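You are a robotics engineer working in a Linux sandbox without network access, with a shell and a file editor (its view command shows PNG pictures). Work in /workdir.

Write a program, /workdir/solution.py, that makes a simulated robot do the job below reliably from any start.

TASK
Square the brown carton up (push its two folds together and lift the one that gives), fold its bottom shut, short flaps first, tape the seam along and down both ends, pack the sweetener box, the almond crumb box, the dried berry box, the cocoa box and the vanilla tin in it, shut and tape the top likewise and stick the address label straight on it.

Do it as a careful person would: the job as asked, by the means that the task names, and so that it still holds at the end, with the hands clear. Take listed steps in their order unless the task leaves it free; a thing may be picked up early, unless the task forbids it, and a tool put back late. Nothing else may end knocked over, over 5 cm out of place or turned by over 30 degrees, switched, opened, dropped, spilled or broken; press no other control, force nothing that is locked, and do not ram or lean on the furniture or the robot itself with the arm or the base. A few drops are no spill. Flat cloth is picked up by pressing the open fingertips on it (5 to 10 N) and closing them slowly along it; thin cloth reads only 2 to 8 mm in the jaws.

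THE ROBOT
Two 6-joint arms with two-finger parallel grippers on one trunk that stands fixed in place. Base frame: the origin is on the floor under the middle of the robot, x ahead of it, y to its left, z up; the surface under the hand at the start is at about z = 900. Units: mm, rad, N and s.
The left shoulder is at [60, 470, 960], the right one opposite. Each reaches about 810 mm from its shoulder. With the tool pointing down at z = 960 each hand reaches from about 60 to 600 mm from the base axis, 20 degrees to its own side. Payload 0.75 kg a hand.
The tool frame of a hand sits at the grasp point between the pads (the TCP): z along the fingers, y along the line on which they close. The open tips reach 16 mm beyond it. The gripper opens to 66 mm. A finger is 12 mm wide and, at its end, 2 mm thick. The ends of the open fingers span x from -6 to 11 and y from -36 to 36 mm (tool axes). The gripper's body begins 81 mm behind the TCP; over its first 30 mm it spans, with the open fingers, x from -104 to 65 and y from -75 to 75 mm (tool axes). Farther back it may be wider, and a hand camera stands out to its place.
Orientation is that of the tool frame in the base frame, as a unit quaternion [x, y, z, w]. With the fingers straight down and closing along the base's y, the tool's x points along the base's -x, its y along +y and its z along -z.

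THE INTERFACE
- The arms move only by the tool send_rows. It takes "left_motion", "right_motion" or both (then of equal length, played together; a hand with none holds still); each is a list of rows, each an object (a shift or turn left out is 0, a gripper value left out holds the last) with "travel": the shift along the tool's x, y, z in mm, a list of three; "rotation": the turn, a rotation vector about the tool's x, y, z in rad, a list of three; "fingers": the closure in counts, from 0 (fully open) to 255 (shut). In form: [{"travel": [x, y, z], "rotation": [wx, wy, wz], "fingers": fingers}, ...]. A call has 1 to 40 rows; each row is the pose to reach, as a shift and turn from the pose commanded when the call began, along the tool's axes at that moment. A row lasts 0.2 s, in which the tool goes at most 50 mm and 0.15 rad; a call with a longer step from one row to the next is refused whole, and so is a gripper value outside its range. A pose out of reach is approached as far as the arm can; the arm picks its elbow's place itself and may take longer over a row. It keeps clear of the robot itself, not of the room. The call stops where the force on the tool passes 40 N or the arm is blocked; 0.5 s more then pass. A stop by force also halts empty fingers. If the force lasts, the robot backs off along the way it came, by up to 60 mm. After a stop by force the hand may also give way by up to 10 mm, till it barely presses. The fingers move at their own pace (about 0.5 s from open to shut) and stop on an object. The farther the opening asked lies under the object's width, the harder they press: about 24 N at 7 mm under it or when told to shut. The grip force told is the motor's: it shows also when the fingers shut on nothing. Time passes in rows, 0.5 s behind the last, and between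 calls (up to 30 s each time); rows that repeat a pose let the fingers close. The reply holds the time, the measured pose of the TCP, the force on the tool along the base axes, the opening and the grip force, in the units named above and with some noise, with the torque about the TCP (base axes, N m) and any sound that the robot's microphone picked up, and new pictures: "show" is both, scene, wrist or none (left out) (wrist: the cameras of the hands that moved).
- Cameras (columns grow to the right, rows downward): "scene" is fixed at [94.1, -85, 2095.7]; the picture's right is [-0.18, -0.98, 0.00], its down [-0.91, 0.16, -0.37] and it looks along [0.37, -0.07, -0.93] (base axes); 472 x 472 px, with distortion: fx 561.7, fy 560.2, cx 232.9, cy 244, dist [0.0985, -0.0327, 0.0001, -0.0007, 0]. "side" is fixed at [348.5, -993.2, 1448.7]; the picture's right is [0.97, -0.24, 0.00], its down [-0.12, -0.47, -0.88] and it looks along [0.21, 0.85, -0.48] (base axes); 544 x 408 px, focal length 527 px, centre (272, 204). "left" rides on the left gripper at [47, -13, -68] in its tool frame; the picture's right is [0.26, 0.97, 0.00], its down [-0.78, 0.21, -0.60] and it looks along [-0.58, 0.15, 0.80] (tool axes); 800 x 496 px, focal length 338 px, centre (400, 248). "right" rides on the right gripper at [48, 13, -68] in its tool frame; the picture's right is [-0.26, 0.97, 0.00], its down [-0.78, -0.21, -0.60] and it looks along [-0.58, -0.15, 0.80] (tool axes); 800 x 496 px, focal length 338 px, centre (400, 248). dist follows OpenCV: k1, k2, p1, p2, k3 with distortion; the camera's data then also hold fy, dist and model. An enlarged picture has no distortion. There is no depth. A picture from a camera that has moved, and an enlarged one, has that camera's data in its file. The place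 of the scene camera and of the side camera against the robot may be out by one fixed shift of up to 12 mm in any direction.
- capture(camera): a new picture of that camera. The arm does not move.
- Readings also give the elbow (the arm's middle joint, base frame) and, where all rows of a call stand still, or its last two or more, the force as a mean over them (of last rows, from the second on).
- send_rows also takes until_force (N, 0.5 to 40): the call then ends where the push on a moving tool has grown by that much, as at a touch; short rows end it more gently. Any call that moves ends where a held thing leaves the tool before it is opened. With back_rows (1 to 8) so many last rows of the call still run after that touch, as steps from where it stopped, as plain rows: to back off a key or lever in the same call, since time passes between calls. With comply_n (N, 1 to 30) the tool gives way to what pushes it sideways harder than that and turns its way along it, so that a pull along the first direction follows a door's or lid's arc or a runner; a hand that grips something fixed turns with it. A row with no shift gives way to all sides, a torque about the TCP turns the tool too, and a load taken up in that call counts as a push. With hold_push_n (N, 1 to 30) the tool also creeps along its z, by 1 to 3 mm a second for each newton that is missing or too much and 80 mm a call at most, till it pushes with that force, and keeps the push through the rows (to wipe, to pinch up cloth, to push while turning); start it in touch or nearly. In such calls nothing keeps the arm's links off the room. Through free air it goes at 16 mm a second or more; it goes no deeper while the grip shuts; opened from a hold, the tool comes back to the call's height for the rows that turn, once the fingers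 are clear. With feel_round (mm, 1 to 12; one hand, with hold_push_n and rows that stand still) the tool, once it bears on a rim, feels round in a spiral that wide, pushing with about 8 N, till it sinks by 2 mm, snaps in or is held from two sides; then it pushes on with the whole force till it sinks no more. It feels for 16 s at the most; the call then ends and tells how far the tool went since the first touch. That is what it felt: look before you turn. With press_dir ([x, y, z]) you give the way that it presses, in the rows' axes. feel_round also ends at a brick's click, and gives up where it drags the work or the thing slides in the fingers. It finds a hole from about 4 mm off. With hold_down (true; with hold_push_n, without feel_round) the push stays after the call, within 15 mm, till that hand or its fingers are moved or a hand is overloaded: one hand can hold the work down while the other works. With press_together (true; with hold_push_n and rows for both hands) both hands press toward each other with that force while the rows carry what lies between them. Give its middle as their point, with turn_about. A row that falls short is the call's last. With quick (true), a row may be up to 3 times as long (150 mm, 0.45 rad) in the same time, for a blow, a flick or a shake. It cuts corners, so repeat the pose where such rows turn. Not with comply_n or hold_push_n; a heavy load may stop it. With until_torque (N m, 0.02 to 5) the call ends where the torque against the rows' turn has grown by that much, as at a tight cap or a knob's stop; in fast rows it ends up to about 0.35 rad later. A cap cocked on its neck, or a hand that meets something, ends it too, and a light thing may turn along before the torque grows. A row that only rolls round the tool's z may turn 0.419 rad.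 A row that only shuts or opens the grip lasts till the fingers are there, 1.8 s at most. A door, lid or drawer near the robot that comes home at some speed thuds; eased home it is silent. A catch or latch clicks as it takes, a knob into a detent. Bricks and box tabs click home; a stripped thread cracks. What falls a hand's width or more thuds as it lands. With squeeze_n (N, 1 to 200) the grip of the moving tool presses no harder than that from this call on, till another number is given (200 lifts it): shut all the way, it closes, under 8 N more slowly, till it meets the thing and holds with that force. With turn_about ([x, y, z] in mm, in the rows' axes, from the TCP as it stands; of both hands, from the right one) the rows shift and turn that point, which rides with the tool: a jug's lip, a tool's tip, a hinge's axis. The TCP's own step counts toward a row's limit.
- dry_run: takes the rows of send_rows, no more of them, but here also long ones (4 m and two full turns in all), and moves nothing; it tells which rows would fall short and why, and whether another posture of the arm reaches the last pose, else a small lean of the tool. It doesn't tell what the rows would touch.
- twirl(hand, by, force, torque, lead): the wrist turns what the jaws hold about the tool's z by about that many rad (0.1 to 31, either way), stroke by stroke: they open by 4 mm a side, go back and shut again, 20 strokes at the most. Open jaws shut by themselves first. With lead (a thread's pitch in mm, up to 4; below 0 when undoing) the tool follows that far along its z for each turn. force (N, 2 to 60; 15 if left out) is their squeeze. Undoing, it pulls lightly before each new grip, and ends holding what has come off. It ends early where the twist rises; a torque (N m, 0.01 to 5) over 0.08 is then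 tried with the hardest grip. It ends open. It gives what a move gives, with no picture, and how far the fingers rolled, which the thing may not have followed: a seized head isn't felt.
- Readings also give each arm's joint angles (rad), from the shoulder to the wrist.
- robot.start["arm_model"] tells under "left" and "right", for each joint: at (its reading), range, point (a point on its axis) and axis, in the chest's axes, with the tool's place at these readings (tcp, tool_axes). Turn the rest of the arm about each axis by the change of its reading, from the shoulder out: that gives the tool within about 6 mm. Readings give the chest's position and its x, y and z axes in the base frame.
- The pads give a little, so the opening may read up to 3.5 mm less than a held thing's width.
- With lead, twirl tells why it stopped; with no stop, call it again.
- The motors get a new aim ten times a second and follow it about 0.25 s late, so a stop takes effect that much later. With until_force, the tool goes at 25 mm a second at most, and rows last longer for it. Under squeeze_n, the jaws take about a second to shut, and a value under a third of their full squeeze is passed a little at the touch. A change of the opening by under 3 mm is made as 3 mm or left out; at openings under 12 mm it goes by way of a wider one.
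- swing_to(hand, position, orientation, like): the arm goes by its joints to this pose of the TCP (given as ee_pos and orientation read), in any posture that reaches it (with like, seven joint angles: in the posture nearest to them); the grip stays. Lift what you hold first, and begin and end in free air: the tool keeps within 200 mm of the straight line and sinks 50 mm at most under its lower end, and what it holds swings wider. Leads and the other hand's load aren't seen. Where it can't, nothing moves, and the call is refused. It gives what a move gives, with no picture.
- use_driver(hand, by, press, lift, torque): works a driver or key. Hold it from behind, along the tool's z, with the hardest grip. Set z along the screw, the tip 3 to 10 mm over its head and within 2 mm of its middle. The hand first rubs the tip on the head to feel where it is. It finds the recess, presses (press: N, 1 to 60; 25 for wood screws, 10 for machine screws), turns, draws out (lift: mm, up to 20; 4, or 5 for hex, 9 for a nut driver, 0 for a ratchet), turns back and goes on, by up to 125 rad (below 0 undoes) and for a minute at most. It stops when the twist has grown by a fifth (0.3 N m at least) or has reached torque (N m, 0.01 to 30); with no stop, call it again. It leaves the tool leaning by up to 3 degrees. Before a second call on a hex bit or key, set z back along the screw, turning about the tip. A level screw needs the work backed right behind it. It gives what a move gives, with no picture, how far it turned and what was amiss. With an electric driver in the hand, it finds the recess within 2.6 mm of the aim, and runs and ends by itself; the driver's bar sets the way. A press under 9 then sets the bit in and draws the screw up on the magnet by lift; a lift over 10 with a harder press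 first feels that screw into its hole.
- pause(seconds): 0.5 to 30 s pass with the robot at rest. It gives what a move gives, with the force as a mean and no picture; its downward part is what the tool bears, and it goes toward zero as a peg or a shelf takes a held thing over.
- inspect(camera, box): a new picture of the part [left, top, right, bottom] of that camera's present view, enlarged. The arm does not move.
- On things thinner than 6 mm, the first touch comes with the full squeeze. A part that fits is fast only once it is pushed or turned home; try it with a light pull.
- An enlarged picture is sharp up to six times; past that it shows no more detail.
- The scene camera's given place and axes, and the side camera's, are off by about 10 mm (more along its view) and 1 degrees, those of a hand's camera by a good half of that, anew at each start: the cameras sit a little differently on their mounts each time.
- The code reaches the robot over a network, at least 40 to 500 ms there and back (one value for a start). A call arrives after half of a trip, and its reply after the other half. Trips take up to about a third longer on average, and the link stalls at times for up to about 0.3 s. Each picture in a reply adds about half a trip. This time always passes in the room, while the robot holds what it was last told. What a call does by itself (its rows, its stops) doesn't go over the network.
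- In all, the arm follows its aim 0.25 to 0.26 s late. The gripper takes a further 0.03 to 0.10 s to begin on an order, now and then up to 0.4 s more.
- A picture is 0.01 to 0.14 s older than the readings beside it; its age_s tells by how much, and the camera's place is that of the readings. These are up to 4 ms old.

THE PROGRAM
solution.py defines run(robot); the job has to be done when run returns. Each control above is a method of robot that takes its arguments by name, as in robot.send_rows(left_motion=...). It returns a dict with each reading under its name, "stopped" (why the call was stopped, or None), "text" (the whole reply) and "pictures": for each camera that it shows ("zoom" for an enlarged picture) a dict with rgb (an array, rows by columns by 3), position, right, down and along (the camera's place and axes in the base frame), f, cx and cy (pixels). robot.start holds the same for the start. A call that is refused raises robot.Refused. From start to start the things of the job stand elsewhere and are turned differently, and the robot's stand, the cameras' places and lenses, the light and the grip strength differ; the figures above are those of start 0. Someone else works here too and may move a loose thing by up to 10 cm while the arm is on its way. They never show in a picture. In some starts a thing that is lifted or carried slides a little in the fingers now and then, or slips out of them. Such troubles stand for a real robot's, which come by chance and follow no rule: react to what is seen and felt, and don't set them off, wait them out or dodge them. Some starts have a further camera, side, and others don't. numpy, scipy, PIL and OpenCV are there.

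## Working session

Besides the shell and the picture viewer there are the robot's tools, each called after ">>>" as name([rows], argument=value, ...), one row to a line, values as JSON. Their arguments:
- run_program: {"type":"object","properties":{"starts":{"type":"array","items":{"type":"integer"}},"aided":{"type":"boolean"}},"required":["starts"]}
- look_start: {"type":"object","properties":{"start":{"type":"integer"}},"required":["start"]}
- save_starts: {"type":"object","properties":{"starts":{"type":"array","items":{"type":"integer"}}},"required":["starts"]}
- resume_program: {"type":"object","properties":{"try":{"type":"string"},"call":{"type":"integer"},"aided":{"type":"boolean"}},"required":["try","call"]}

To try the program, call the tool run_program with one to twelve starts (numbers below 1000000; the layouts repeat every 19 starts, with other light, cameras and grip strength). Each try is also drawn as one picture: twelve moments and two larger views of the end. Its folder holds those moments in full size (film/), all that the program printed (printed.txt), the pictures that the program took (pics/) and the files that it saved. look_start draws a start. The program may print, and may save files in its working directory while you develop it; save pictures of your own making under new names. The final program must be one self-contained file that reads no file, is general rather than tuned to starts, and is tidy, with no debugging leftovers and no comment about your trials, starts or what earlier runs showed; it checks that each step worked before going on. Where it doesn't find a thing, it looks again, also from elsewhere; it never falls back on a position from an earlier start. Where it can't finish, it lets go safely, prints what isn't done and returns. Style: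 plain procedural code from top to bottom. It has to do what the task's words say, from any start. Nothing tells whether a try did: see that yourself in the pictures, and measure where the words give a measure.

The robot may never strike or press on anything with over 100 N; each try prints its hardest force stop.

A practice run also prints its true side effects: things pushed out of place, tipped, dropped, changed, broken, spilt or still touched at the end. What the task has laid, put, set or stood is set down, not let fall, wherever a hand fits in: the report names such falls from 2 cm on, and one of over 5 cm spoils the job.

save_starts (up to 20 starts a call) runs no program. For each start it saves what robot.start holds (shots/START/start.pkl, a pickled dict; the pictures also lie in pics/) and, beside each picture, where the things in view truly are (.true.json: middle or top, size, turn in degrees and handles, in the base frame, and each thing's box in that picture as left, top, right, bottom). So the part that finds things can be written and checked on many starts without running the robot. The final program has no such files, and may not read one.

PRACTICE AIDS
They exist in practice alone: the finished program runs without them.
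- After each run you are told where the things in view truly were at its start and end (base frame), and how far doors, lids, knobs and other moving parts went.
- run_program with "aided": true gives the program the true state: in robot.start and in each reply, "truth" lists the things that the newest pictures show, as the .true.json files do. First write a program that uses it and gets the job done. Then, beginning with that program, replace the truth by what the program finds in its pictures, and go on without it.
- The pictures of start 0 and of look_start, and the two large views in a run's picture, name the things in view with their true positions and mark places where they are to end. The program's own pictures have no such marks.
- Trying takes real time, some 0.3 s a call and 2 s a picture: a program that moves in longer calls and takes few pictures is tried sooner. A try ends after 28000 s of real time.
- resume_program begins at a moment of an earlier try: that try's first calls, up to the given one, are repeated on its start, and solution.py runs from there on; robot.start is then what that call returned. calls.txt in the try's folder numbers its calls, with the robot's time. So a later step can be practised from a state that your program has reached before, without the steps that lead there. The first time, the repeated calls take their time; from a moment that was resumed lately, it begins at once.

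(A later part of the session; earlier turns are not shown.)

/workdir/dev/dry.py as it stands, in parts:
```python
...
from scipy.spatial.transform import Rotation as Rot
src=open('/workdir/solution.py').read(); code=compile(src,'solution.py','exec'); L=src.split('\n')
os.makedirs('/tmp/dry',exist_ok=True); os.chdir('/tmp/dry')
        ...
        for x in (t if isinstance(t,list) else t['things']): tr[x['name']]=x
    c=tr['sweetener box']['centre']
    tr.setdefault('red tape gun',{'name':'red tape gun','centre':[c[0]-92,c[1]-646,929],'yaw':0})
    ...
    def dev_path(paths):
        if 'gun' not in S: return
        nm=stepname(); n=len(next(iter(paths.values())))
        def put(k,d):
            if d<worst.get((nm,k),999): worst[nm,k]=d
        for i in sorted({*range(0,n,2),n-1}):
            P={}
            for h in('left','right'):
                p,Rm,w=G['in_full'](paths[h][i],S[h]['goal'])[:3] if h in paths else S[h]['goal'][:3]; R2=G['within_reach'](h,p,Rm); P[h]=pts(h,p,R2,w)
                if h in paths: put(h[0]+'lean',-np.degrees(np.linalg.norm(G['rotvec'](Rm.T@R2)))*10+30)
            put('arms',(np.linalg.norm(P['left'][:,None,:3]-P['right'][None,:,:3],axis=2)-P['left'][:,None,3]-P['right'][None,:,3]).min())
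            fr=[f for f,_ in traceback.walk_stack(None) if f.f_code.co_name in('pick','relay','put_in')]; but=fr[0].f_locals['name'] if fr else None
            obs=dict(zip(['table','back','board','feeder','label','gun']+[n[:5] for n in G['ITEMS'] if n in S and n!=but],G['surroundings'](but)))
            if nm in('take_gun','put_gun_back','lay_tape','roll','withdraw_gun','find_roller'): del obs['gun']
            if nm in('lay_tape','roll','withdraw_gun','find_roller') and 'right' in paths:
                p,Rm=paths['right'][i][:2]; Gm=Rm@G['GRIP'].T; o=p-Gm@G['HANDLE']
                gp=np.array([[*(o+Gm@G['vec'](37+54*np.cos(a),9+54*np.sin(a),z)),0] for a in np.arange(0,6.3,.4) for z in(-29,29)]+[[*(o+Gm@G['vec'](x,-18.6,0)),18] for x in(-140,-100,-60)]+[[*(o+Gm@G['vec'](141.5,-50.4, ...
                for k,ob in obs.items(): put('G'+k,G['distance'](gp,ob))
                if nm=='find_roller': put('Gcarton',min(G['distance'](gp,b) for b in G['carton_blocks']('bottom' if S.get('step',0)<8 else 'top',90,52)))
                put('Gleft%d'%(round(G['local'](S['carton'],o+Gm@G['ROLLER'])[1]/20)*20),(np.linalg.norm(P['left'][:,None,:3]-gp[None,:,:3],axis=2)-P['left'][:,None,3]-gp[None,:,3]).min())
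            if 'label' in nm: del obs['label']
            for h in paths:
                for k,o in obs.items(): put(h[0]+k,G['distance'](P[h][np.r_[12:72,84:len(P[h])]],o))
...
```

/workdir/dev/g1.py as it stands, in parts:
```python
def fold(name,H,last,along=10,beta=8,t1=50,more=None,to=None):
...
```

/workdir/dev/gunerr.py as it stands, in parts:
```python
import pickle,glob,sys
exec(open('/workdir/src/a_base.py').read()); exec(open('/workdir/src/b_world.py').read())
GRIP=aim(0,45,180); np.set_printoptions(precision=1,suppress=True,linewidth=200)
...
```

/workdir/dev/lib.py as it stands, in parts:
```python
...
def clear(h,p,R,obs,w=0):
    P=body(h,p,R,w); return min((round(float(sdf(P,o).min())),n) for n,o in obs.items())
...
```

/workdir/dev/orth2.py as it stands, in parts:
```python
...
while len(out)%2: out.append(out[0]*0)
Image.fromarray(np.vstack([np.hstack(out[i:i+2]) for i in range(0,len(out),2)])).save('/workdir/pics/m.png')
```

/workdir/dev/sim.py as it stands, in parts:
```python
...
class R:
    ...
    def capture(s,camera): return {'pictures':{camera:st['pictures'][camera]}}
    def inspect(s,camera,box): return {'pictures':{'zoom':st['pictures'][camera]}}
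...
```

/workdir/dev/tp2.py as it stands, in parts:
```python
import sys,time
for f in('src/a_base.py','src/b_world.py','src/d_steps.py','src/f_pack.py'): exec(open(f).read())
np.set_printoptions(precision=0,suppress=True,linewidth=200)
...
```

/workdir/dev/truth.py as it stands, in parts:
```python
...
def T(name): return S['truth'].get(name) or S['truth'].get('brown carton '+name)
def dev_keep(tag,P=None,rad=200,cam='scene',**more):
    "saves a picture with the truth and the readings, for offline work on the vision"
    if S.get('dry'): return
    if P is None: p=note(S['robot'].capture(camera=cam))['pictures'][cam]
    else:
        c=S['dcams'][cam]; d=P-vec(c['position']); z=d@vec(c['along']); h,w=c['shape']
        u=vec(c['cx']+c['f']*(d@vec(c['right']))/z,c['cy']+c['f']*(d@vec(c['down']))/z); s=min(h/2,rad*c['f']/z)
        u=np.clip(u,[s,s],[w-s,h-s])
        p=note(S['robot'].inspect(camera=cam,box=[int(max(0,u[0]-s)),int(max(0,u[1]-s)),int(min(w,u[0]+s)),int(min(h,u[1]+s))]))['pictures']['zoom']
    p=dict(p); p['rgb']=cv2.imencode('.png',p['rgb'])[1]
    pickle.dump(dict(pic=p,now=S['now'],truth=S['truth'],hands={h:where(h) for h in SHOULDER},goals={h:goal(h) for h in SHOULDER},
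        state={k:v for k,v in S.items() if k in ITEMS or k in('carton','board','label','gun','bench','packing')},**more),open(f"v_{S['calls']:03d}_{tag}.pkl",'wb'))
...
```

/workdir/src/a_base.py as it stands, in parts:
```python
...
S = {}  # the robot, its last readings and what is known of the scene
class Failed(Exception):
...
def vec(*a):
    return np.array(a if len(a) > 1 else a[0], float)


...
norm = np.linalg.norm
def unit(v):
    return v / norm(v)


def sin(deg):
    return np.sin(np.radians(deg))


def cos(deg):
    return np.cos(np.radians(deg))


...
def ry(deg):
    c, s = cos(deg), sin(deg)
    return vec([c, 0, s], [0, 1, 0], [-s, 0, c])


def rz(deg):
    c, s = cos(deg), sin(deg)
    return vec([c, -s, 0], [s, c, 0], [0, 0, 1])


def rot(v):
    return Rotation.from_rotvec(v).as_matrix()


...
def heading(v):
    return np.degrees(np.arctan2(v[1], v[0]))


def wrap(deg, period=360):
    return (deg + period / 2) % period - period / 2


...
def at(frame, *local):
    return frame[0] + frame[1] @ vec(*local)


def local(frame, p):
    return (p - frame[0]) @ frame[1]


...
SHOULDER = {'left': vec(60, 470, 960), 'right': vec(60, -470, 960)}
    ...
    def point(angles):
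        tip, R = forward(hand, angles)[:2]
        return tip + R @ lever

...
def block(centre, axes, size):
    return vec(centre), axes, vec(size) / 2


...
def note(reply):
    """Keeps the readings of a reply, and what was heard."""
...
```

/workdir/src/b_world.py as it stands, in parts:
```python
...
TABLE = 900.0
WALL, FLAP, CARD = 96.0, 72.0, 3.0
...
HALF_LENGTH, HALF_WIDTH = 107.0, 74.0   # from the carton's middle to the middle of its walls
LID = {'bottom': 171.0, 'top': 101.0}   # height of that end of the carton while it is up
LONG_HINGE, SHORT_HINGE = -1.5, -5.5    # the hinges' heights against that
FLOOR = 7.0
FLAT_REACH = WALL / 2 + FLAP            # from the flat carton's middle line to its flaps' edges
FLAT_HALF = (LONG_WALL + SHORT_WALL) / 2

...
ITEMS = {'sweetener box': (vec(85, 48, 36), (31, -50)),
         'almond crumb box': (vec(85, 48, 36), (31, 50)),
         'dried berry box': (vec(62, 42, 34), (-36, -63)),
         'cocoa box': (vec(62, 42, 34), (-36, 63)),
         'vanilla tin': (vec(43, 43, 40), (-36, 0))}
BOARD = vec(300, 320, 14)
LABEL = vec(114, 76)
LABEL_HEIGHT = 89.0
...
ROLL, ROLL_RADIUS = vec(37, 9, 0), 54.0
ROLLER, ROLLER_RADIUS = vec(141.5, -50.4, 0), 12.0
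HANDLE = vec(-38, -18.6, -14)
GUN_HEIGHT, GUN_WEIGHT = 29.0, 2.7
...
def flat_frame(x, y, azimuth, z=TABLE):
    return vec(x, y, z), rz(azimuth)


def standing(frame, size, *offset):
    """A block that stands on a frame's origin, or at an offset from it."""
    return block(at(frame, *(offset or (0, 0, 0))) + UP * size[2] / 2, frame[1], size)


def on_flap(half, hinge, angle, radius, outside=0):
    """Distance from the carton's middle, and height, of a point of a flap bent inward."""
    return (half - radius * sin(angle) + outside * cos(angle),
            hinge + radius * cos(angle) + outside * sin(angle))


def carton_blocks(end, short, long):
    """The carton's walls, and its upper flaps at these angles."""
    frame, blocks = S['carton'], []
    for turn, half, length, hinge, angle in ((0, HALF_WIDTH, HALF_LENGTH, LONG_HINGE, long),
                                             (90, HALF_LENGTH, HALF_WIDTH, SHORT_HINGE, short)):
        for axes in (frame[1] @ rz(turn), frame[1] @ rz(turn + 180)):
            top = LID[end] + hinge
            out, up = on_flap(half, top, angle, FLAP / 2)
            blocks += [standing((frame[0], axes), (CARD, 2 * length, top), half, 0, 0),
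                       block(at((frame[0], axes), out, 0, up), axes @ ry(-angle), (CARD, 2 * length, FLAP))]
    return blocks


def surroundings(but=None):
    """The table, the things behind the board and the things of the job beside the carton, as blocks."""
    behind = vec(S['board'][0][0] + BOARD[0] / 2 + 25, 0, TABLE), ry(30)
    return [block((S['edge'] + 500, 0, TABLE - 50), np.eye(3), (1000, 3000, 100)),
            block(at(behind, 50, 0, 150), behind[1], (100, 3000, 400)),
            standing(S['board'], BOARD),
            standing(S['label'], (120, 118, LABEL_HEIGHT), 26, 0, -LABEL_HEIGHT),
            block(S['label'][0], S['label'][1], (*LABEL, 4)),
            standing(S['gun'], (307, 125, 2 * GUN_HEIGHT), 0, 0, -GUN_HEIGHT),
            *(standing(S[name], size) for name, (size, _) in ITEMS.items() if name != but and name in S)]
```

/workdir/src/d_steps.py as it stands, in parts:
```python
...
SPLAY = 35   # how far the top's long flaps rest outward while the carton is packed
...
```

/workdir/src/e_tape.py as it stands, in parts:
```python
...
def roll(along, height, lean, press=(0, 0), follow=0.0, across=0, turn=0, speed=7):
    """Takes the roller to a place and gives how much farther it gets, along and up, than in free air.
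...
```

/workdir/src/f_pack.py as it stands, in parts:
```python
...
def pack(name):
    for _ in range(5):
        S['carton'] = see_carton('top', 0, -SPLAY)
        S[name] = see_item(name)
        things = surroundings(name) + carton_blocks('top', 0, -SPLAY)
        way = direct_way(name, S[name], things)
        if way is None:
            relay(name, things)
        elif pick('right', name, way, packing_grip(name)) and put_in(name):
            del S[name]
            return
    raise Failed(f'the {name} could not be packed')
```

```bash
cd /workdir && python3 - <<'E'
p='src/b_world.py'; s=open(p).read()
a=s.index("def carton_blocks("); b=s.index("def surroundings(")
s=s[:a]+'''def carton_blocks(frame, end, angles, shear=0):
    """The carton's walls, and its upper flaps at their angles, in the order of SIDES."""
    walls, flaps = [], []
    for k, angle in enumerate(angles):
        half, length, hinge = ((HALF_WIDTH, HALF_LENGTH, LONG_HINGE), (HALF_LENGTH, HALF_WIDTH, SHORT_HINGE))[k % 2]
        axes, top = frame[1] @ rz(90 * k + shear * (k % 2)), LID[end] + hinge
        foot = frame[0] + half * frame[1] @ rz(90 * k + shear * (1 - k % 2))[:, 0]
        out, up = on_flap(0, top, angle, FLAP / 2)
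        walls.append(standing((foot, axes), (CARD, 2 * length, top)))
        flaps.append(block(at((foot, axes), out, 0, up), axes @ ry(-angle), (CARD, 2 * length - 5, FLAP)))
    return walls + flaps


'''+s[b:]
s=s.replace("FLOOR = 7.0\n","FLOOR = 7.0\nSIDES = 'far', 'left end', 'near', 'right end'\n")
open(p,'w').write(s)
p='src/f_pack.py'; s=open(p).read()
s=s.replace("carton_blocks('top', 0, -SPLAY)","carton_blocks(S['carton'], 'top', (-SPLAY, 0) * 2)"); open(p,'w').write(s)
p='dev/dry.py'; s=open(p).read()
s=s.replace("G['carton_blocks']('bottom' if S.get('step',0)<8 else 'top',90,52)","G['carton_blocks'](S['carton'],'bottom' if S.get('step',0)<8 else 'top',(52,90)*2)"); open(p,'w').write(s)
E
cat > src/c1_pictures.py <<'E'
# ---------------------------------------------------------------- pictures

# Ranges of hue (degrees), saturation and brightness.
COLOURS = {'card': ((24, 46), (.2, 1), (.09, 2)),
           'wood': ((24, 44), (.2, .66), (.25, 2)),
           'tape': ((22, 44), (.66, 1), (.16, 2)),
           'red': ((-14, 9), (.45, 1), (.2, 2)),
           'white': ((-120, 240), (0, .17), (.55, 2)),
           'dark': ((-120, 240), (0, .3), (0, .4)),
           'sweetener box': ((155, 192), (.25, 1), (.2, 2)),
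           'almond crumb box': ((39.5, 58), (.5, 1), (.35, 2)),
           'dried berry box': ((-28, 2), (.25, 1), (.3, 2)),
           'cocoa box': ((2, 25), (.25, 1), (.12, .62)),
           'vanilla tin': ((-120, 240), (0, .2), (.5, 2))}
CORNERS = vec(list(itertools.product((-1, 1), repeat=3)))
EDGES = vec([np.roll((t, a, b), k) for k in range(3) for a in (-1, 1) for b in (-1, 1)
             for t in np.linspace(-.92, .92, 12)])
EDGE_AXES = np.repeat(np.eye(3), 48, 0)


def note_cameras(pictures):
    """Keeps each camera's colour cast, and what the fixed cameras take in."""
    S.update(cast={}, fixed={}, camera_error=np.zeros(6))
    for camera, picture in pictures.items():
        rgb = cv2.blur(picture['rgb'], (3, 3)).reshape(-1, 3).astype(float)
        grey = rgb[(rgb.min(1) > .75 * rgb.max(1)) & (rgb.max(1) < 250)].sum(0) + 1
        S['cast'][camera] = grey / grey.mean()
        if camera not in SHOULDER:
            S['fixed'][camera] = {**pinhole(picture), 'size': picture['rgb'].shape[1::-1]}


def pinhole(picture):
    return {'eye': vec(picture['position']), 'axes': vec(picture['right'], picture['down'], picture['along']).T,
            'f': picture['f'], 'centre': vec(picture['cx'], picture['cy'])}


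def corrected(view, error):
    return {**view, 'eye': view['eye'] + error[:3], 'axes': rot(np.radians(error[3:])) @ view['axes']}


def as_view(picture, camera):
    """A picture with its colour cast taken out, and with the camera's place as well as it is known."""
    rgb = cv2.GaussianBlur(np.float32(picture['rgb'] / 255 / S['cast'][camera]), (0, 0), 0.8)
    hue, saturation, brightness = cv2.split(cv2.cvtColor(rgb, cv2.COLOR_RGB2HSV))
    view = {**pinhole(picture), 'rgb': rgb, 'hsv': ((hue + 120) % 360 - 120, saturation, brightness)}
    return corrected(view, S['camera_error'] * (camera == 'scene'))


def pixels(view, points):
    d = (points - view['eye']) @ view['axes']
    return d[..., :2] / np.maximum(d[..., 2:], 5) * view['f'] + view['centre']


def look(centre=None, radius=0, camera='scene'):
    """A fixed camera's enlarged picture of the place round a point, or of all that it takes in."""
    view = corrected(S['fixed'][camera], S['camera_error'] * (camera == 'scene'))
    box = vec(0, 0, *view['size'])
    if centre is not None:
        half = min(radius * view['f'] / norm(centre - view['eye']), *box[2:] / 2)
        middle = np.clip(pixels(view, centre), half, box[2:] - half)
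        box = np.concatenate([middle - half, middle + half])
    reply = note(S['robot'].inspect(camera=camera, box=[int(b) for b in box]))
    dev_save(reply['pictures']['zoom'], camera)  #D
    return as_view(reply['pictures']['zoom'], camera)


def look_by_hand(hand):
    picture = note(S['robot'].capture(camera=hand))['pictures'][hand]
    dev_save(picture, hand)  #D
    return as_view(picture, hand)


def colour(view, name):
    """How much each pixel is of that colour, from 0 to 1."""
    share = 1
    for image, (low, high), soft, limits in zip(view['hsv'], COLOURS[name], (4, .07, .06), ((-120, 240), (0, 1), (0, 2))):
        inside = np.minimum(image - low + 99 * (low == limits[0]), high - image + 99 * (high == limits[1]))
        share = np.minimum(share, np.clip(inside / soft + .5, 0, 1))
    return np.float32(share)


def corners(thing):
    centre, axes, half = thing
    return centre + (CORNERS * half) @ axes.T


def cylinder(frame, centre, radius, low, high):
    return vec([at(frame, centre[0] + radius * cos(a), centre[1] + radius * sin(a), z)
                for a in range(0, 360, 15) for z in (low, high)])


def paint(view, solids, image=None, value=1):
    """Draws the outlines of convex solids, each given by its corners, filled."""
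    image = np.zeros(view['rgb'].shape[:2], np.uint8) if image is None else image
    for points in solids:
        hull = cv2.convexHull(np.int32(np.clip(pixels(view, points), -9000, 9000) * 16))
        cv2.fillConvexPoly(image, hull, value, shift=4)
    return image


def from_above(view, image, centre, reach, step):
    """An image as it shows on the level plane round a point: rows go with y, columns with x."""
    offsets = np.arange(-reach, reach + step / 2, step)
    grid = np.dstack([*np.meshgrid(offsets, offsets), np.zeros((len(offsets),) * 2)]) + centre
    return cv2.remap(image, np.float32(pixels(view, grid)), None, cv2.INTER_LINEAR, borderValue=.4), grid


def match(view, image, outlines, centre, reach, turns):
    """Where within reach, and how turned, flat outlines stand out most in an image; and by how much, up to 1."""
    size = max(np.abs(outline).max() for outline in outlines)
    step = max(size / 45, (reach + size) / 200)
    band, half = int(size / 5 / step) + 2, int(1.7 * size / step) + 3
    plane, grid = from_above(view, image, centre, reach + half * step, step)
    found = []
    for turn in turns:
        inside = np.zeros((2 * half + 1,) * 2, np.uint8)
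        for outline in outlines:
            points = (outline @ rz(turn)[:2, :2].T / step + half) * 16
            cv2.fillConvexPoly(inside, cv2.convexHull(np.int32(points)), 1, shift=4)
        round_it = cv2.dilate(inside, cv2.getStructuringElement(cv2.MORPH_ELLIPSE, (2 * band + 1,) * 2)) - inside
        score = cv2.matchTemplate(plane, np.float32(inside / inside.sum() - round_it / round_it.sum()), cv2.TM_CCORR)
        _, best, _, (column, line) = cv2.minMaxLoc(score)
        found.append((best, (grid[line + half, column + half], rz(turn))))
    return max(found, key=lambda f: f[0])[::-1]


def rectangle(length, breadth, *_):
    return CORNERS[::2, :2] * (length, breadth) / 2


def covering(view, image, solids):
    """How many square mm more of the solids' outline lie on an image's ones than on its zeros."""
    mask = paint(view, solids)
    return (2 * cv2.mean(image, mask)[0] - 1) * cv2.countNonZero(mask) * (norm(solids[0][0] - view['eye']) / view['f'])**2


def edge_map(view, faint=.012):
    """How plain an edge each pixel lies on, as a tensor that gives this for every direction."""
    du, dv = (cv2.Sobel(view['rgb'], cv2.CV_32F, *order) / 8 for order in ((1, 0), (0, 1)))
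    tensor = cv2.GaussianBlur(np.dstack([(a * b).mean(2) for a, b in ((du, du), (du, dv), (dv, dv))]), (0, 0), .8)
    return cv2.GaussianBlur(tensor / (tensor[..., :1] + tensor[..., 2:] + faint**2), (0, 0), 1.3)


def edge_support(view, edges, blocks):
    """How many mm more of the blocks' visible edges lie on edges of the picture than beside them."""
    centres, axes, halves = (vec([b[k] for b in blocks]) for k in range(3))
    points = (centres[:, None] + (EDGES * halves[:, None]) @ axes.transpose(0, 2, 1)).reshape(-1, 3)
    runs = ((EDGE_AXES * halves[:, None]) @ axes.transpose(0, 2, 1)).reshape(-1, 3)
    lengths = norm(runs, axis=1) / 6
    points, runs, lengths = points[lengths > 1], runs[lengths > 1], lengths[lengths > 1]
    start, ray = (points - centres[:, None]) @ axes, (view['eye'] - points) @ axes + 1e-9
    middle, spread = -start / ray, (halves[:, None] - .3) / np.abs(ray)
    hidden = (np.maximum((middle - spread).max(2), 0) < (middle + spread).min(2)).any(0)
    uv = pixels(view, points[~hidden])
    du, dv = (pixels(view, (points + runs / 50)[~hidden]) - uv).T + 1e-9
    uu, cross, vv = cv2.remap(edges, np.float32(uv[None]), None, cv2.INTER_LINEAR)[0].T
    across = (uu * dv**2 - 2 * cross * du * dv + vv * du**2) / (du**2 + dv**2)
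    return (across - .3 * (uu + vv - across) - .25) @ lengths[~hidden]


def best_fit(merit, start, spans, shares=(1, .5, .3, .15, .08, .04)):
    """The numbers of the highest merit, from searching each in turn within ever smaller spans."""
    best = vec(start)
    top = merit(best)
    for share, k in itertools.product(shares, np.flatnonzero(spans)):
        steps = np.linspace(-1, 1, 16 if share > .4 else 6)
        for trial in best + np.outer(steps * share * spans[k], np.eye(len(best))[k]):
            value = merit(trial)
            if value > top:
                best, top = trial, value
    return best


def nudged(frame, x, y, turn, *_):
    return at(frame, x, y, 0), frame[1] @ rz(turn)
E
cat > src/c2_finding.py <<'E'
# ---------------------------------------------------------------- finding things in a picture
# Each of these looks within reach of a point, and gives the thing's frame or None.

def level(point, z):
    return vec(point[0], point[1], z)


def fit_block(view, image, frame, size, spans, edge_weight):
    """The frame, near the given one, on which a block of that size stands."""
    edges = edge_map(view)

    def merit(numbers):
        thing = standing(nudged(frame, *numbers), size)
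        return covering(view, image, [corners(thing)]) + edge_weight * edge_support(view, edges, [thing])

    return nudged(frame, *best_fit(merit, (0, 0, 0), spans, (1, .4, .2, .1)))


def find_flat(view, centre, reach):
    """The flat carton; its frame's origin is the middle of its left fold."""
    size, image = (2 * FLAT_REACH, 2 * FLAT_HALF + 4, 8), colour(view, 'wood')
    if 'board' in S:
        paint(view, [corners(standing(S['board'], BOARD))], image, .5)
    (origin, axes), score = match(view, image, [rectangle(*size)], level(centre, TABLE + 8), reach, range(-48, 49, 3))
    dev_score('flat', score)  #D
    if score > .6:
        return nudged(fit_block(view, image, (level(origin, TABLE), axes), size, (8, 8, 3), 2), 0, FLAT_HALF, 0)


def find_board(view, centre, reach):
    image = np.maximum(colour(view, 'wood'), .6 - .6 * colour(view, 'dark'))
    if 'flat' in S:
        paint(view, [corners(standing(S['flat'], (2 * FLAT_REACH + 30, 2 * FLAT_HALF + 30, 8), 0, -FLAT_HALF, 0))], image, .2)
    (origin, axes), score = match(view, image, [rectangle(*BOARD)], level(centre, TABLE + BOARD[2]), reach, range(-42, 43, 3))
    dev_score('board', score)  #D
    if score > .35:
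        return fit_block(view, image, (level(origin, TABLE), axes), BOARD, (8, 8, 3), 2)


def find_counter_edge(view, centre):
    """The x at which the dark counter begins."""
    plane, grid = from_above(view, colour(view, 'dark'), level(centre, TABLE), 500, 2)
    lines = np.abs(grid[:, 0, 1] - centre[1]) < 450
    steps = cv2.blur(plane, (7, 1))[lines]
    rise = np.clip(steps[:, 8:] - steps[:, :-8], -.2, 1).mean(0)
    x = grid[0, 4:-4, 0]
    return x[np.argmax(np.where((x > 150) & (x < centre[0] - 100), rise, -1))]


def ground_at(point):
    return TABLE + BOARD[2] * (np.abs(local(S['board'], point)[:2]) < BOARD[:2] / 2).all()


def find_item(name, view, centre, reach):
    size, own = ITEMS[name][0], colour(view, name)
    top = level(centre, TABLE + size[2] + BOARD[2] / 2)
    paint(view, [corners(block((S['edge'] - 300, 0, TABLE), np.eye(3), (600, 2000, 1)))], own, 0)
    if name.endswith('tin'):
        disc = cylinder((np.zeros(3), np.eye(3)), (0, 0), size[0] / 2, 0, 0)[:, :2]
        (origin, axes), score = match(view, own, [disc], top, reach, [0])
    else:
        (origin, axes), score = match(view, own, [rectangle(*size)], top, reach, range(-90, 90, 6))
    dev_score(name, score)  #D
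    if score < .25:
        return None
    frame = level(origin, ground_at(origin)), axes
    if name.endswith('tin'):
        return nudged(frame, *best_fit(
            lambda numbers: covering(view, own, [cylinder(nudged(frame, *numbers), (0, 0), size[0] / 2, 4, size[2])]),
            (0, 0, 0), (12, 12, 0)))
    return fit_block(view, np.maximum(own, .6 * colour(view, 'white')), frame, size, (10, 10, 10), 2)


def find_label(view, centre, reach, height=TABLE + LABEL_HEIGHT, turns=range(-45, 46, 3)):
    image = cv2.morphologyEx(colour(view, 'white'), cv2.MORPH_CLOSE, np.ones((7, 7)))
    frame, score = match(view, image, [rectangle(*LABEL)], level(centre, height), reach, turns)
    dev_score('label', score)  #D
    if score > .55:
        return fit_block(view, image, frame, (*LABEL, 1), (5, 5, 3), 1)


def gun_solids(gun):
    """The tape gun's orange parts and its red ones."""
    tape = [cylinder(gun, ROLL, ROLL_RADIUS, -23, 25), cylinder(gun, ROLLER, ROLLER_RADIUS, -23, 25),
            vec([at(gun, x, y, z) for x, y in ((82, 38), (151, -42), (149, -44)) for z in (-23, 25)])]
    return tape, [corners(block(at(gun, -93.5, HANDLE[1], -1), gun[1], (119, 24, 34)))]


def find_gun(view, centre, reach):
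    image = np.maximum(colour(view, 'tape'), colour(view, 'red')) * np.clip(view['hsv'][2] * 8 - 3, 0, 1)
    flat = np.zeros(3), np.eye(3)
    outlines = [solids[0][:, :2] for solids in gun_solids(flat)]
    (origin, axes), score = match(view, image, outlines, level(centre, TABLE + GUN_HEIGHT + 10), reach, range(-60, 61, 4))
    dev_score('gun', score)  #D
    if score > .45:
        frame = level(origin, TABLE + GUN_HEIGHT), axes
        return nudged(frame, *best_fit(
            lambda numbers: covering(view, image, [solids[0] for solids in gun_solids(nudged(frame, *numbers))]),
            (0, 0, 0), (12, 12, 6)))


def find_carton(view, expected, end, angles, reach):
    """The standing carton and the angles of its upper flaps."""
    card = colour(view, 'card')
    edges = edge_map(view) * cv2.dilate(card, np.ones((7, 7)))[..., None]
    outlines = cv2.findContours(cv2.morphologyEx(np.uint8(card > .5), cv2.MORPH_OPEN, np.ones((3, 3))),
                                cv2.RETR_EXTERNAL, cv2.CHAIN_APPROX_SIMPLE)[0]
    image = cv2.drawContours(card.copy(), outlines, -1, 1, cv2.FILLED)
    image = np.minimum(image, 1 - .5 * paint(view, map(corners, surroundings()[2:]))).astype(np.float32)

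    def parts(numbers):
        blocks = carton_blocks(nudged(expected, *numbers), end, numbers[4:], numbers[3])
        return blocks, [np.vstack([corners(b) for b in blocks[:4]]), *map(corners, blocks[4:])]

    def rough(numbers):
        return covering(view, image, parts(numbers)[1])

    def fine(numbers):
        blocks, solids = parts(numbers)
        unlikely = np.abs(numbers[4:] - angles).sum() * 2 + numbers[3]**2 * 2 + 99 * np.maximum(numbers[4:] - 95, 0).sum()
        return covering(view, image, solids) + 4 * edge_support(view, edges, blocks) - unlikely

    numbers = best_fit(rough, (0, 0, 0, 0, *angles), (reach, reach, 30, 0, 0, 0, 0, 0), (1, .5, .2, .08))
    numbers = best_fit(fine, numbers, (12, 12, 6, 6, 60, 60, 60, 60), (1, .6, .3, .15, .08))
    mask = paint(view, parts(numbers)[1])
    spill = cv2.dilate(mask, np.ones((21, 21))) - cv2.dilate(mask, np.ones((5, 5)))
    score = cv2.mean(np.float32(image > .4), mask)[0] - cv2.mean(np.float32(image > .6), spill)[0]
    dev_score('carton', score, numbers=numbers, blocks=parts(numbers)[0], image=image, edges=edges)  #D
    if score > .8:
        return nudged(expected, *numbers), numbers[4:]


def find_fingertips(view, hand):
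    """The point, at their height, at which the shut fingertips show over a light ground."""
    tips, R = where(hand)
    brightness = view['hsv'][2]
    image = colour(view, 'dark') * (brightness < .55 * np.percentile(brightness, 70))
    finger = vec([(-24, -14), (-24, 14), (0, -6), (0, 6)])
    frame, score = match(view, image, [finger], tips, 55, heading(R[:, 2]) + np.arange(-9, 10, 3))
    dev_score('tip', score)  #D
    if score > .55:
        return frame[0]
E
cat > dev/vt.py <<'E'
"offline vision bench: loads the sources and the saved pictures"
import sys,os,glob,pickle,time,re,numpy as np,cv2
os.chdir('/workdir'); np.set_printoptions(precision=1,suppress=True,linewidth=200)
for f in ['src/a_base.py','src/b_world.py','src/c1_pictures.py','src/c2_finding.py']: exec(compile(open(f).read(),f,'exec'))
SC={}
def dev_score(n,s,**k): SC[n]=s; SC.update(k)
def load(f):
    d=pickle.load(open(f,'rb')); d['pic']['rgb']=cv2.imdecode(d['pic']['rgb'],1); return d
def where(h): return S['hands'][h]
def tframe(t,z,turn=90,period=180): return flat_frame(*t['centre'][:2],wrap(t['yaw']+turn,period),z)
def err(f,g,period=180): return '-none-' if f is None else '%3.0f %3.0f %4.1f'%(*(f[0]-g[0])[:2],wrap(heading(f[1][:,0])-heading(g[1][:,0]),period))
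def draw(view,solids,name,blocks=()):
    im=np.uint8(np.clip(view['rgb']*255,0,255))[...,::-1].copy()
    for p in solids: cv2.polylines(im,[cv2.convexHull(np.int32(np.clip(pixels(view,p),-9e3,9e3)))],True,(0,255,0),1)
    cv2.putText(im,name,(3,14),0,.5,(0,255,255),1); return im
def montage(ims,cols,w=400,out='pics/m.png'):
    ims=[cv2.resize(i,(w,w*i.shape[0]//i.shape[1]),interpolation=cv2.INTER_AREA) for i in ims]; h=max(i.shape[0] for i in ims)
    M=np.zeros((h*-(-len(ims)//cols),w*cols,3),np.uint8)
    for k,i in enumerate(ims): M[k//cols*h:k//cols*h+i.shape[0],k%cols*w:k%cols*w+w]=i
    cv2.imwrite(out,M)
def fit_camera(sights):
    "sights: (view, seen point, read point)"
    def res(e): return np.concatenate([*((pixels(corrected(v,e),p)-pixels(v,q))*norm(p-v['eye'])/v['f']/3 for v,q,p in sights),e/(10,10,14,1,1,1)])
    r=least_squares(res,np.zeros(6),loss='soft_l1',f_scale=1.5); return r.x,r.fun[:-6].reshape(-1,2)*3
def begin(run):
    S.clear(); a=load(run+'/v_002_all.pkl'); note_cameras({'scene':a['pic']}); S['cast']['left']=S['cast']['right']=vec(1.03,1,.97); sights=[]; sc=[]
    for f in sorted(glob.glob(run+'/v_*_tip.pkl')):
        d=load(f); S['hands']=d['hands']; v=as_view(d['pic'],'scene'); q=find_fingertips(v,d['hand']); sc.append(SC['tip'])
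        if q is not None: sights.append((v,q,where(d['hand'])[0]))
    S['camera_error'],r=fit_camera(sights); return a,r,sc
RUNS=sorted(os.path.dirname(f) for f in glob.glob('runs/*/v_002_all.pkl'))
E
cat > dev/vt1.py <<'E'
exec(open('/workdir/dev/vt.py').read())
seen=set(); ims=[]
for run in RUNS[::-1]:
    if run[9:] in seen: continue
    seen.add(run[9:]); t0=time.time(); a,r,sc=begin(run); T=a['truth']
    print(run,'cam',S['camera_error'],'res',norm(r,axis=1),'tip',vec(sc)*100)
    v=as_view(a['pic'],'scene'); o=''
    f=S['flat']=find_flat(v,vec(500,0,0),600); o+=' flat '+err(f,nudged(tframe(T['brown carton'],900),0,105,0))+' (%.2f)'%SC['flat']
    sw=tframe(T['sweetener box'],900); b=S['board']=find_board(v,vec(500,0,0),600); o+=' board '+err(b,nudged(sw,-90,45,0))+' (%.2f)'%SC['board']
    S['edge']=find_counter_edge(v,b[0]*(1,0,1)+(0,-100,0)); o+=' edge %.0f'%S['edge']
    g=find_gun(v,vec(500,-200,0),600); o+=' gun '+(err(g,tframe(T['red tape gun'],0,0))if 'red tape gun' in T else '')+' (%.2f)'%SC['gun']
    d=load(run+'/v_004_gun.pkl'); g=find_gun(as_view(d['pic'],'scene'),g[0],60); o+=' gun '+(err(g,tframe(d['truth']['red tape gun'],0,0))if 'red tape gun' in T else '')+' (%.2f)'%SC['gun']
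    print(o); o=''
    d=load(run+'/v_003_board.pkl'); v=as_view(d['pic'],'scene'); sol=[]
    for n in ITEMS:
        f=find_item(n,v,b[0],170); o+=' '+n[:3]+' '+err(f,tframe(T[n],0))+' (%.2f)'%SC[n]
        if f: sol.append(corners(standing(f,ITEMS[n][0])))
    f=find_label(v,b[0],170); o+=' lab '+err(f,tframe(T['address label'],0))+' (%.2f)'%SC['label']
    ims.append(draw(v,sol+[corners(standing(f,(*LABEL,1))),corners(standing(b,BOARD))],run[5:]))
    print(o,'%.1fs'%(time.time()-t0))
montage(ims,4)
E
python3 dev/vt1.py
```

```text
runs/080_start33 cam [ -1.9  -0.4 -42.8  -0.3   0.4  -0. ] res [0.7 2.4 3.5 5.9 1.9 3. ] tip [66.2 66.5 63.9 63.3 64.8 65.6]
 flat  -3  -2  0.1 (0.95) board  -2  -8 -0.6 (0.78) edge 284 gun   2  13  3.4 (0.61) gun  -0  13  4.2 (0.64)
 swe  -4  -7  0.0 (0.53) alm  -5  -4  0.0 (0.51) dri   1  -9 -0.6 (0.52) coc   1 -11  3.3 (0.43) van   1  -6  0.0 (0.94) lab  -3 -12  0.2 (0.91) 2.2s
runs/080_start29 cam [ -0.5   5.  -26.    0.4   0.5  -0.4] res [ 0.4  1.1  5.9  6.   1.5  2.  10.7] tip [64.5 66.1 64.3 63.7 53.3 66.6 66.9 66.3]
 flat  -3  11  0.2 (0.89) board  -3   4 -0.1 (0.67) edge 279 gun  -1  18 -1.0 (0.78) gun  -1  22 -1.5 (0.81)
 swe  -7  -1  0.9 (0.44) alm  -8   1  0.4 (0.42) dri  -0  -3 -2.2 (0.52) coc  -0  -4 -4.7 (0.39) van 154  38  0.0 (0.75) lab  -4  -8 -0.1 (0.91) 2.2s
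runs/080_start27 cam [ -6.6  -3.8 -34.1   1.1  -0.1   2.3] res [ 4.4  2.2  6.8  1.6 11.2  8.5 11.2] tip [63.7 64.6 66.3 65.7 61.4 62.2 62.8]
 flat  -4  13  1.5 (0.91) board -10   5  1.7 (0.59) edge 291 gun  11  15  4.7 (0.71) gun  13  22  2.4 (0.75)
 swe  -7   4  1.5 (0.49) alm  -5   7  2.5 (0.41) dri  -5  -0  2.8 (0.41) coc  -8  -2  3.6 (0.41) van  -2   2  1.0 (0.79) lab -10   1  1.7 (0.94) 2.1s
runs/080_start26 cam [-19.5  -1.6  53.4  -0.7   1.   -0.5] res [ 2.8  2.   8.1  2.9 79.9  2.1  1.3] tip [64.  63.2 64.5 64.7 63.7 63.3 63.4]
 flat   3  -4 -1.6 (0.93) board   7   1 -1.2 (0.64) edge 283 gun  -1 -14 -1.0 (0.80) gun  -0 -13 -1.8 (0.85)
 swe  -6  18 87.9 (0.42) alm  -6   5 -72.0 (0.38) dri   8   5 -0.8 (0.50) coc   3  -1 -85.6 (0.41) van   6   2  0.0 (0.72) lab  12   3 -1.6 (0.92) 2.0s
runs/080_start25 cam [-3.5 12.8 80.1  0.5 -0.9 -0.2] res [ 4.5  3.4 10.9  5.9  3.   4.9 18.8] tip [65.9 66.9 66.1 66.7 63.4 62.7 60.6]
 flat   9 -14 -1.0 (0.82) board   7  -1 -0.6 (0.63) edge 279 gun  18 -45  5.9 (0.76) gun  19 -43  4.4 (0.79)
 swe   1  21 -89.2 (0.43) alm   1   6 89.1 (0.36) dri  11  10  0.0 (0.41) coc   2   5 89.5 (0.38) van  -2 104  0.0 (0.70) lab  16  14 -0.6 (0.81) 2.1s
runs/080_start19 cam [ 4.8 -0.8 -6.8  0.2  0.3 -0.3] res [2.2 1.9 1.3 1.8 5.7 2.5 4. ] tip [66.5 67.6 66.8 66.  65.2 65.1 65.2]
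 flat   0  -9 -0.7 (0.96) board   0  -5 -0.4 (0.76) edge 328 gun   4 -25  2.8 (0.71) gun   4 -20  2.2 (0.73)
 swe   1  -7 -0.7 (0.45) alm   1  -7  0.7 (0.41) dri   2  -5  0.0 (0.56) coc   2  -6  0.0 (0.46) van   1  -5  0.0 (0.86) lab   1  -7 -0.2 (0.98) 2.0s
runs/065_start7 cam [ 6.8  0.9 16.4 -1.5 -0.9 -0.1] res [1.6 1.5 3.7 1.6 2.9 2.5 4. ] tip [64.9 65.7 64.1 63.6 66.2 65.1 65.2]
 flat   5 -10 -0.8 (0.93) board   8  -8 -0.4 (0.75) edge 288 gun   7 -11 -0.3 (0.63) gun   2 -14 -2.8 (0.77)
 swe   7  -7 -0.4 (0.54) alm   8  -7 -0.9 (0.44) dri   8  -6 -1.3 (0.54) coc   9  -5  2.0 (0.44) van   7  -5  0.0 (0.89) lab   9  -7 -0.3 (0.96) 2.1s
runs/065_start6 cam [-14.1  -4.3  78.6  -0.    0.2  -0.5] res [ 4.5  2.9 14.1 11.9  1.4  7.4 22. ] tip [66.7 66.9 67.9 68.1 66.  65.  65.2]
 flat   6 -27 -1.5 (0.76) board  -4   1 -0.1 (0.50) edge 274 gun  19 -46  0.2 (0.81) gun  19 -44 -0.9 (0.86)
 swe  -1   8 78.9 (0.48) alm   0   6 -87.1 (0.46) dri  -3   6 88.9 (0.46) coc   7   9 -20.6 (0.36) van  -9 108  0.0 (0.72) lab  13  19  0.0 (0.76) 2.1s
runs/065_start15 cam [ 5.4  1.2  7.1 -0.7 -1.1 -0.2] res [3.1 1.5 2.7 0.9 2.8 0.7 3.2] tip [63.8 63.8 62.3 61.3 66.3 64.4 63.8]
 flat   2 -13  0.2 (0.95) board   4  -9 -1.0 (0.71) edge 284 gun   4 -18  3.7 (0.56) gun   3 -12  3.4 (0.61)
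 swe   6  -7  0.7 (0.56) alm   5  -7 -0.2 (0.46) dri   4  -5  0.0 (0.55) coc   5  -6 -0.6 (0.37) van   3  -7  0.0 (0.90) lab   6  -6 -0.4 (0.95) 2.0s
runs/065_start10 cam [  0.5   7.8 -38.4   0.7   1.4  -0.8] res [ 1.2  1.3  6.5  5.7  2.2  2.4 11.5] tip [65.8 66.7 65.  64.7 53.8 67.1 68.1 65. ]
 flat  -3  10  0.4 (0.89) board  -2   3 -0.9 (0.67) edge 282 gun   1  19 -1.5 (0.80) gun  -1  23 -1.0 (0.83)
 swe  -4  -3 -0.2 (0.44) alm  -5   1 -0.2 (0.40) dri   1  -2 -2.6 (0.47) coc   2  -6 -3.1 (0.39) van 156 -39  0.0 (0.76) lab  -3  -7 -1.5 (0.92) 2.1s
runs/065_start0 cam [-0.4 -1.4  9.3 -0.2  0.1 -1. ] res [0.9 1.7 0.7 1.  6.2 1.2 2.9] tip [63.5 63.8 64.5 63.9 64.3 61.6 61.8]
 flat  -4  -7  0.0 (0.96) board  -4  -7 -0.6 (0.75) edge 324 gun   0 -11  0.1 (0.82) gun   2 -12 -1.5 (0.86)
 swe  -4  -9  0.0 (0.43) alm  -4  -8  0.0 (0.38) dri  -2  -7  1.1 (0.52) coc  -6 -16 -80.2 (0.37) van  -3  -7  0.0 (0.79) lab  -4 -10 -0.2 (0.97) 2.1s
runs/064_start1 cam [  0.   -4.  -53.9   0.5   0.5   0. ] res [2.7 1.5 4.5 2.6 8.3 8.4 9.3] tip [66.5 66.9 66.2 65.6 58.2 63.7 63.8]
 flat  -1  10  1.0 (0.89) board  -3   6  0.8 (0.72) edge 281 gun  10  11  1.8 (0.79) gun   8  13 -2.0 (0.83)
 swe  -4   3  1.6 (0.47) alm -17  12 83.7 (0.36) dri  -2  -0  0.0 (0.51) coc  -3  -2 -0.1 (0.40) van  -1   3  0.0 (0.75) lab  -6   0  0.1 (0.95) 2.1s
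```

View /workdir/pics/m.png

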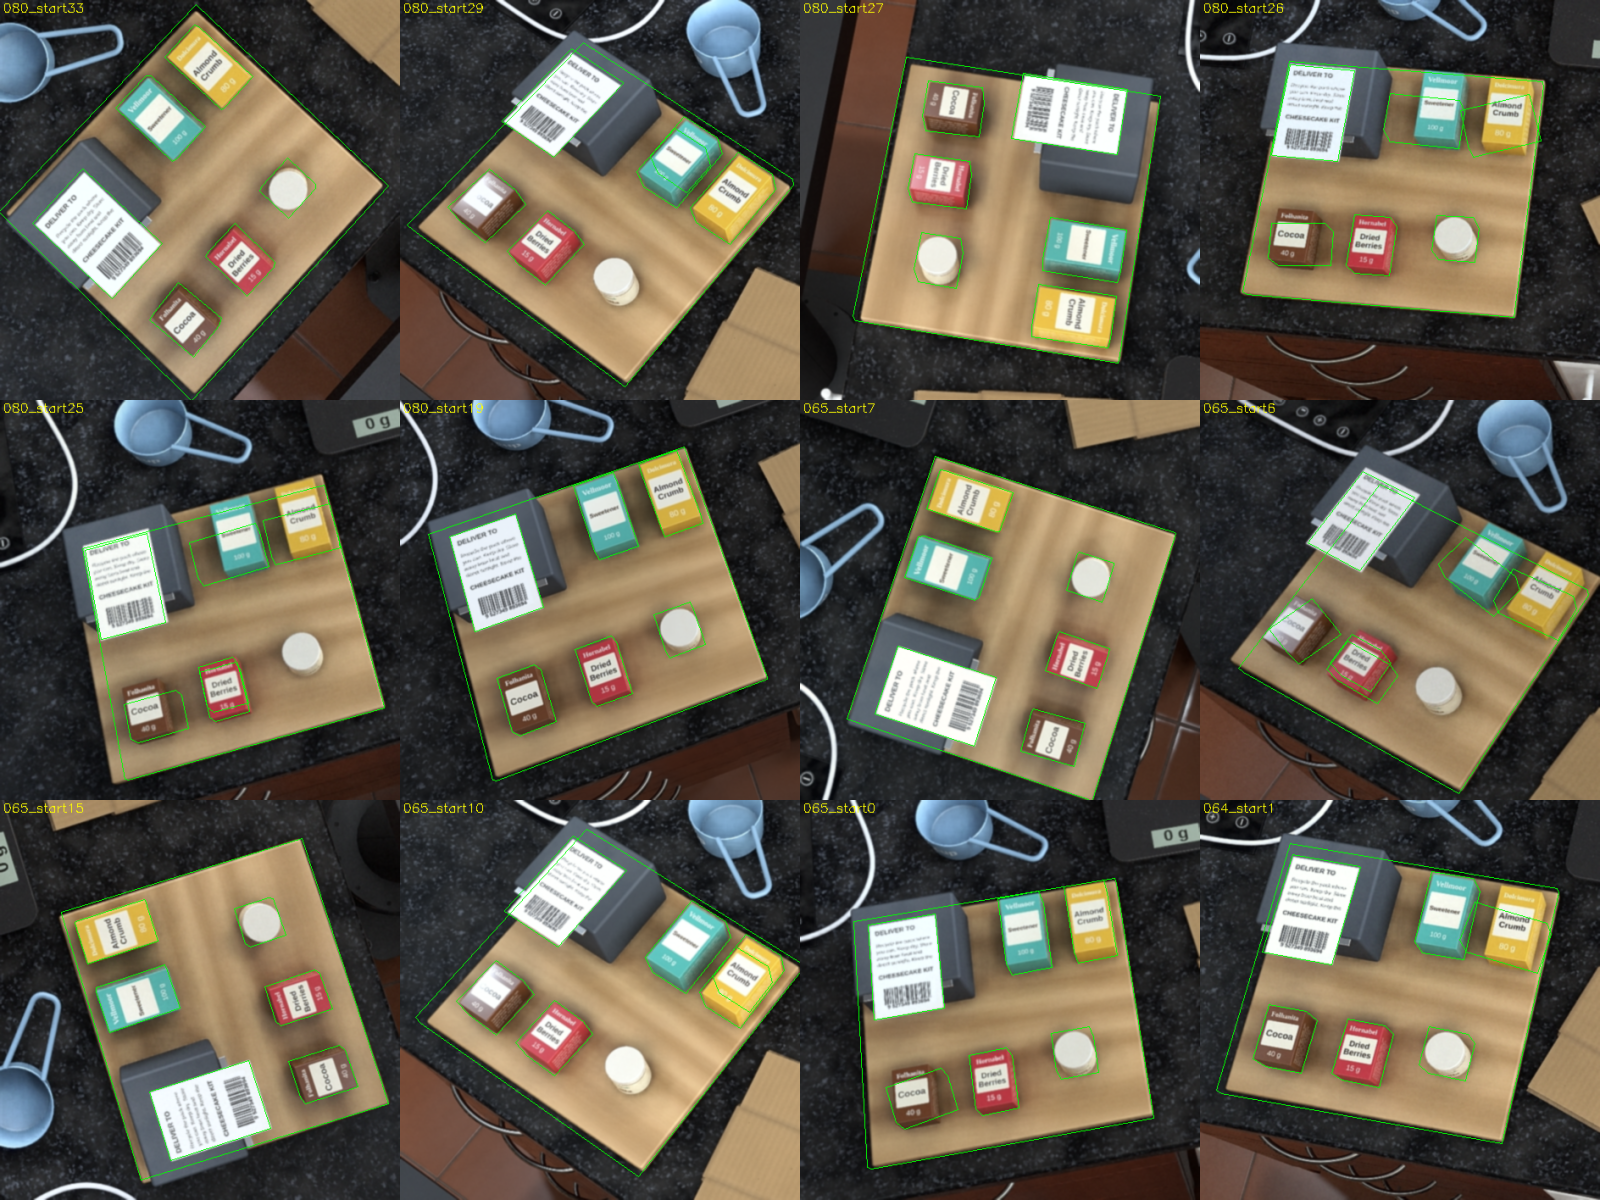

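```bash
cd /workdir && cat > dev/vt2.py <<'E'
exec(open('/workdir/dev/vt.py').read())
seen=set(); CAM={}
for run in RUNS[::-1]:
    if run[9:] in seen: continue
    seen.add(run[9:]); S.clear(); a=load(run+'/v_002_all.pkl'); note_cameras({'scene':a['pic']}); T=a['truth']
    sw=tframe(T['sweetener box'],900); S['board']=nudged(sw,-90,45,0); S['edge']=280
    fl=load(sorted(glob.glob(run+'/v_*_flat.pkl'))[0]); ff=tframe(fl['now'].get('brown carton') or T['brown carton'],900)
    vb=as_view(load(run+'/v_003_board.pkl')['pic'],'scene'); vf=as_view(fl['pic'],'scene')
    its=[(vb,np.maximum(colour(vb,n),.6*colour(vb,'white')),standing(tframe(T[n],914),ITEMS[n][0])) for n in list(ITEMS)[:3]]
    its+=[(vb,cv2.morphologyEx(colour(vb,'white'),cv2.MORPH_CLOSE,np.ones((7,7))),standing(tframe(T['address label'],989),(*LABEL,1))),
          (vf,colour(vf,'wood'),standing(ff,(240,359,8),0,105-177.5,0))]
    E={id(vb):edge_map(vb),id(vf):edge_map(vf)}; P=vec(470,0,900); eye=vb['eye']; ax=unit(P-eye)
    def e6(x): return np.concatenate([x[0]*ax*3+[x[1],x[2],0]+np.cross(np.radians([x[4]/10,x[5]/10,x[3]/5]),eye-P),[x[4]/10,x[5]/10,x[3]/5]])
    def m(x):
        e=e6(x); return sum(covering(corrected(v,e),im,[corners(b)])+2*edge_support(corrected(v,e),E[id(v)],[b]) for v,im,b in its)-(x[4]**2+x[5]**2)*.3
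    x=best_fit(m,np.zeros(6),(12,35,35,12,0,0),(1,.7,.5,.3)); x=best_fit(m,x,(6,6,6,6,12,12),(1,.7,.5,.3,.2,.1,.05)); e=S['camera_error']=CAM[run[9:]]=e6(x)
    print(run,'along %.0f xy %.0f %.0f yaw %.1f tilt %.1f %.1f'%(x[0]*3,x[1],x[2],x[3]/5,x[4]/10,x[5]/10),'eye',eye.round())
    o=''
    for f in sorted(glob.glob(run+'/v_*_tip.pkl')):
        d=load(f); S['hands']=d['hands']; v=as_view(d['pic'],'scene'); q=find_fingertips(v,d['hand']); p=where(d['hand'])[0]
        o+=' %s(%.0f,%.0f,%.0f) %s'%(d['hand'][0],*(p-(0,0,900)),'none' if q is None else '[%.0f %.0f]'%tuple((q-p)[:2]))
    print('  ',o)
pickle.dump(CAM,open('dev/cam_true.pkl','wb'))
E
python3 dev/vt2.py
```

```text
runs/080_start33 along 6 xy -8 -5 yaw 0.1 tilt -0.9 0.6 eye [ 465.  -43. 2142.]
    r(487,-290,236) [5 -5] r(491,-328,81) [4 -5] r(491,-182,83) [3 -5] r(490,-164,235) [4 -6] l(474,82,276) [3 12] l(479,95,188) [3 12]
runs/080_start29 along -28 xy -7 -0 yaw -0.1 tilt -2.8 2.7 eye [ 228. -393. 1950.]
    r(413,-314,239) [19 -4] r(447,-301,83) [12 -14] r(417,-159,83) [10 -10] r(389,-197,235) [18 -1] r(440,32,184) none l(413,-13,274) [14 21] l(439,32,183) [10 15] l(403,-173,149) [11 12]
runs/080_start27 along 4 xy -14 -1 yaw 1.0 tilt -2.4 0.9 eye [ 546. -384. 1958.]
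    r(532,-409,237) [1 2] r(529,-414,82) [-4 -15] r(514,-269,82) [-2 -13] r(519,-287,236) [1 2] r(464,-61,185) [6 -3] l(468,-96,275) [6 23] l(466,-62,177) [5 19]
runs/080_start26 along -24 xy -31 -11 yaw 0.8 tilt -2.0 2.3 eye [  69. -286. 2118.]
    r(422,-396,236) [11 5] r(475,-416,81) [5 8] r(404,-289,81) [3 12] r(358,-290,238) [9 7] r(422,-30,185) [3 11] l(388,-51,274) [3 3] l(422,-28,188) [-2 2]
runs/080_start25 along -16 xy 25 21 yaw 0.0 tilt -0.1 1.5 eye [ 117.  102. 2100.]
    r(360,-163,239) [4 17] r(399,-207,85) [-5 22] r(413,-62,84) [-7 22] r(374,-39,237) [1 18] l(399,191,273) [-2 -3] l(427,199,186) [-10 -7] l(393,-51,151) [-10 -7]
runs/080_start19 along 5 xy -4 7 yaw 0.0 tilt -0.5 2.0 eye [ 167.   -7. 2124.]
    r(479,-314,235) [9 5] r(527,-361,82) [7 6] r(513,-217,81) [6 7] r(467,-191,239) [7 7] r(478,54,187) [0 5] l(449,49,276) [8 12] l(479,54,189) [9 10]
runs/065_start7 along -10 xy 20 -25 yaw 0.5 tilt -2.1 0.4 eye [ 377. -117. 2196.]
    r(480,-370,239) [2 8] r(496,-407,82) [-0 9] r(424,-281,83) [-3 13] r(418,-260,238) [-0 9] r(465,-5,188) [-3 11] l(456,-14,275) [-3 7] l(466,-2,188) [-5 5]
runs/065_start6 along -13 xy -4 20 yaw -0.2 tilt -1.1 2.9 eye [ 193. -270. 1939.]
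    r(368,-236,237) [12 23] r(402,-230,82) [-2 25] r(414,-87,84) [-5 29] r(379,-117,237) [7 30] l(407,93,274) [4 -0] l(432,135,185) [-7 -7] l(398,-97,150) [-6 -6]
runs/065_start15 along 5 xy 25 -7 yaw 0.2 tilt -1.0 0.1 eye [ 536. -153. 2178.]
    r(502,-392,238) [2 8] r(495,-429,81) [-1 11] r(494,-282,83) [-3 12] r(501,-265,236) [1 11] r(485,-7,189) [-4 9] l(488,-20,277) [1 8] l(488,-8,183) [-1 5]
runs/065_start10 along -10 xy -27 -0 yaw -0.8 tilt -2.6 3.1 eye [ 228. -380. 1954.]
    r(413,-311,237) [13 -3] r(448,-301,83) [10 -13] r(421,-157,82) [8 -9] r(391,-194,238) [12 1] r(437,33,186) none l(414,-9,274) [9 21] l(439,35,185) [7 15] l(404,-172,151) [7 13]
runs/065_start0 along -22 xy 6 -4 yaw -0.8 tilt -0.7 2.2 eye [  94.  -85. 2096.]
    r(463,-326,235) [15 4] r(522,-368,83) [10 6] r(504,-224,83) [8 7] r(449,-203,239) [13 6] r(466,43,188) [6 6] l(431,31,275) [15 12] l(468,45,186) [14 10]
runs/064_start1 along 28 xy -23 -13 yaw -0.6 tilt -1.7 2.7 eye [ 179. -321. 2061.]
    r(383,-379,240) [11 -2] r(416,-390,81) [5 -12] r(462,-250,81) [6 -11] r(422,-262,237) [10 -2] r(435,-36,186) [8 -2] l(410,-60,275) [14 18] l(435,-33,184) [11 14]
```

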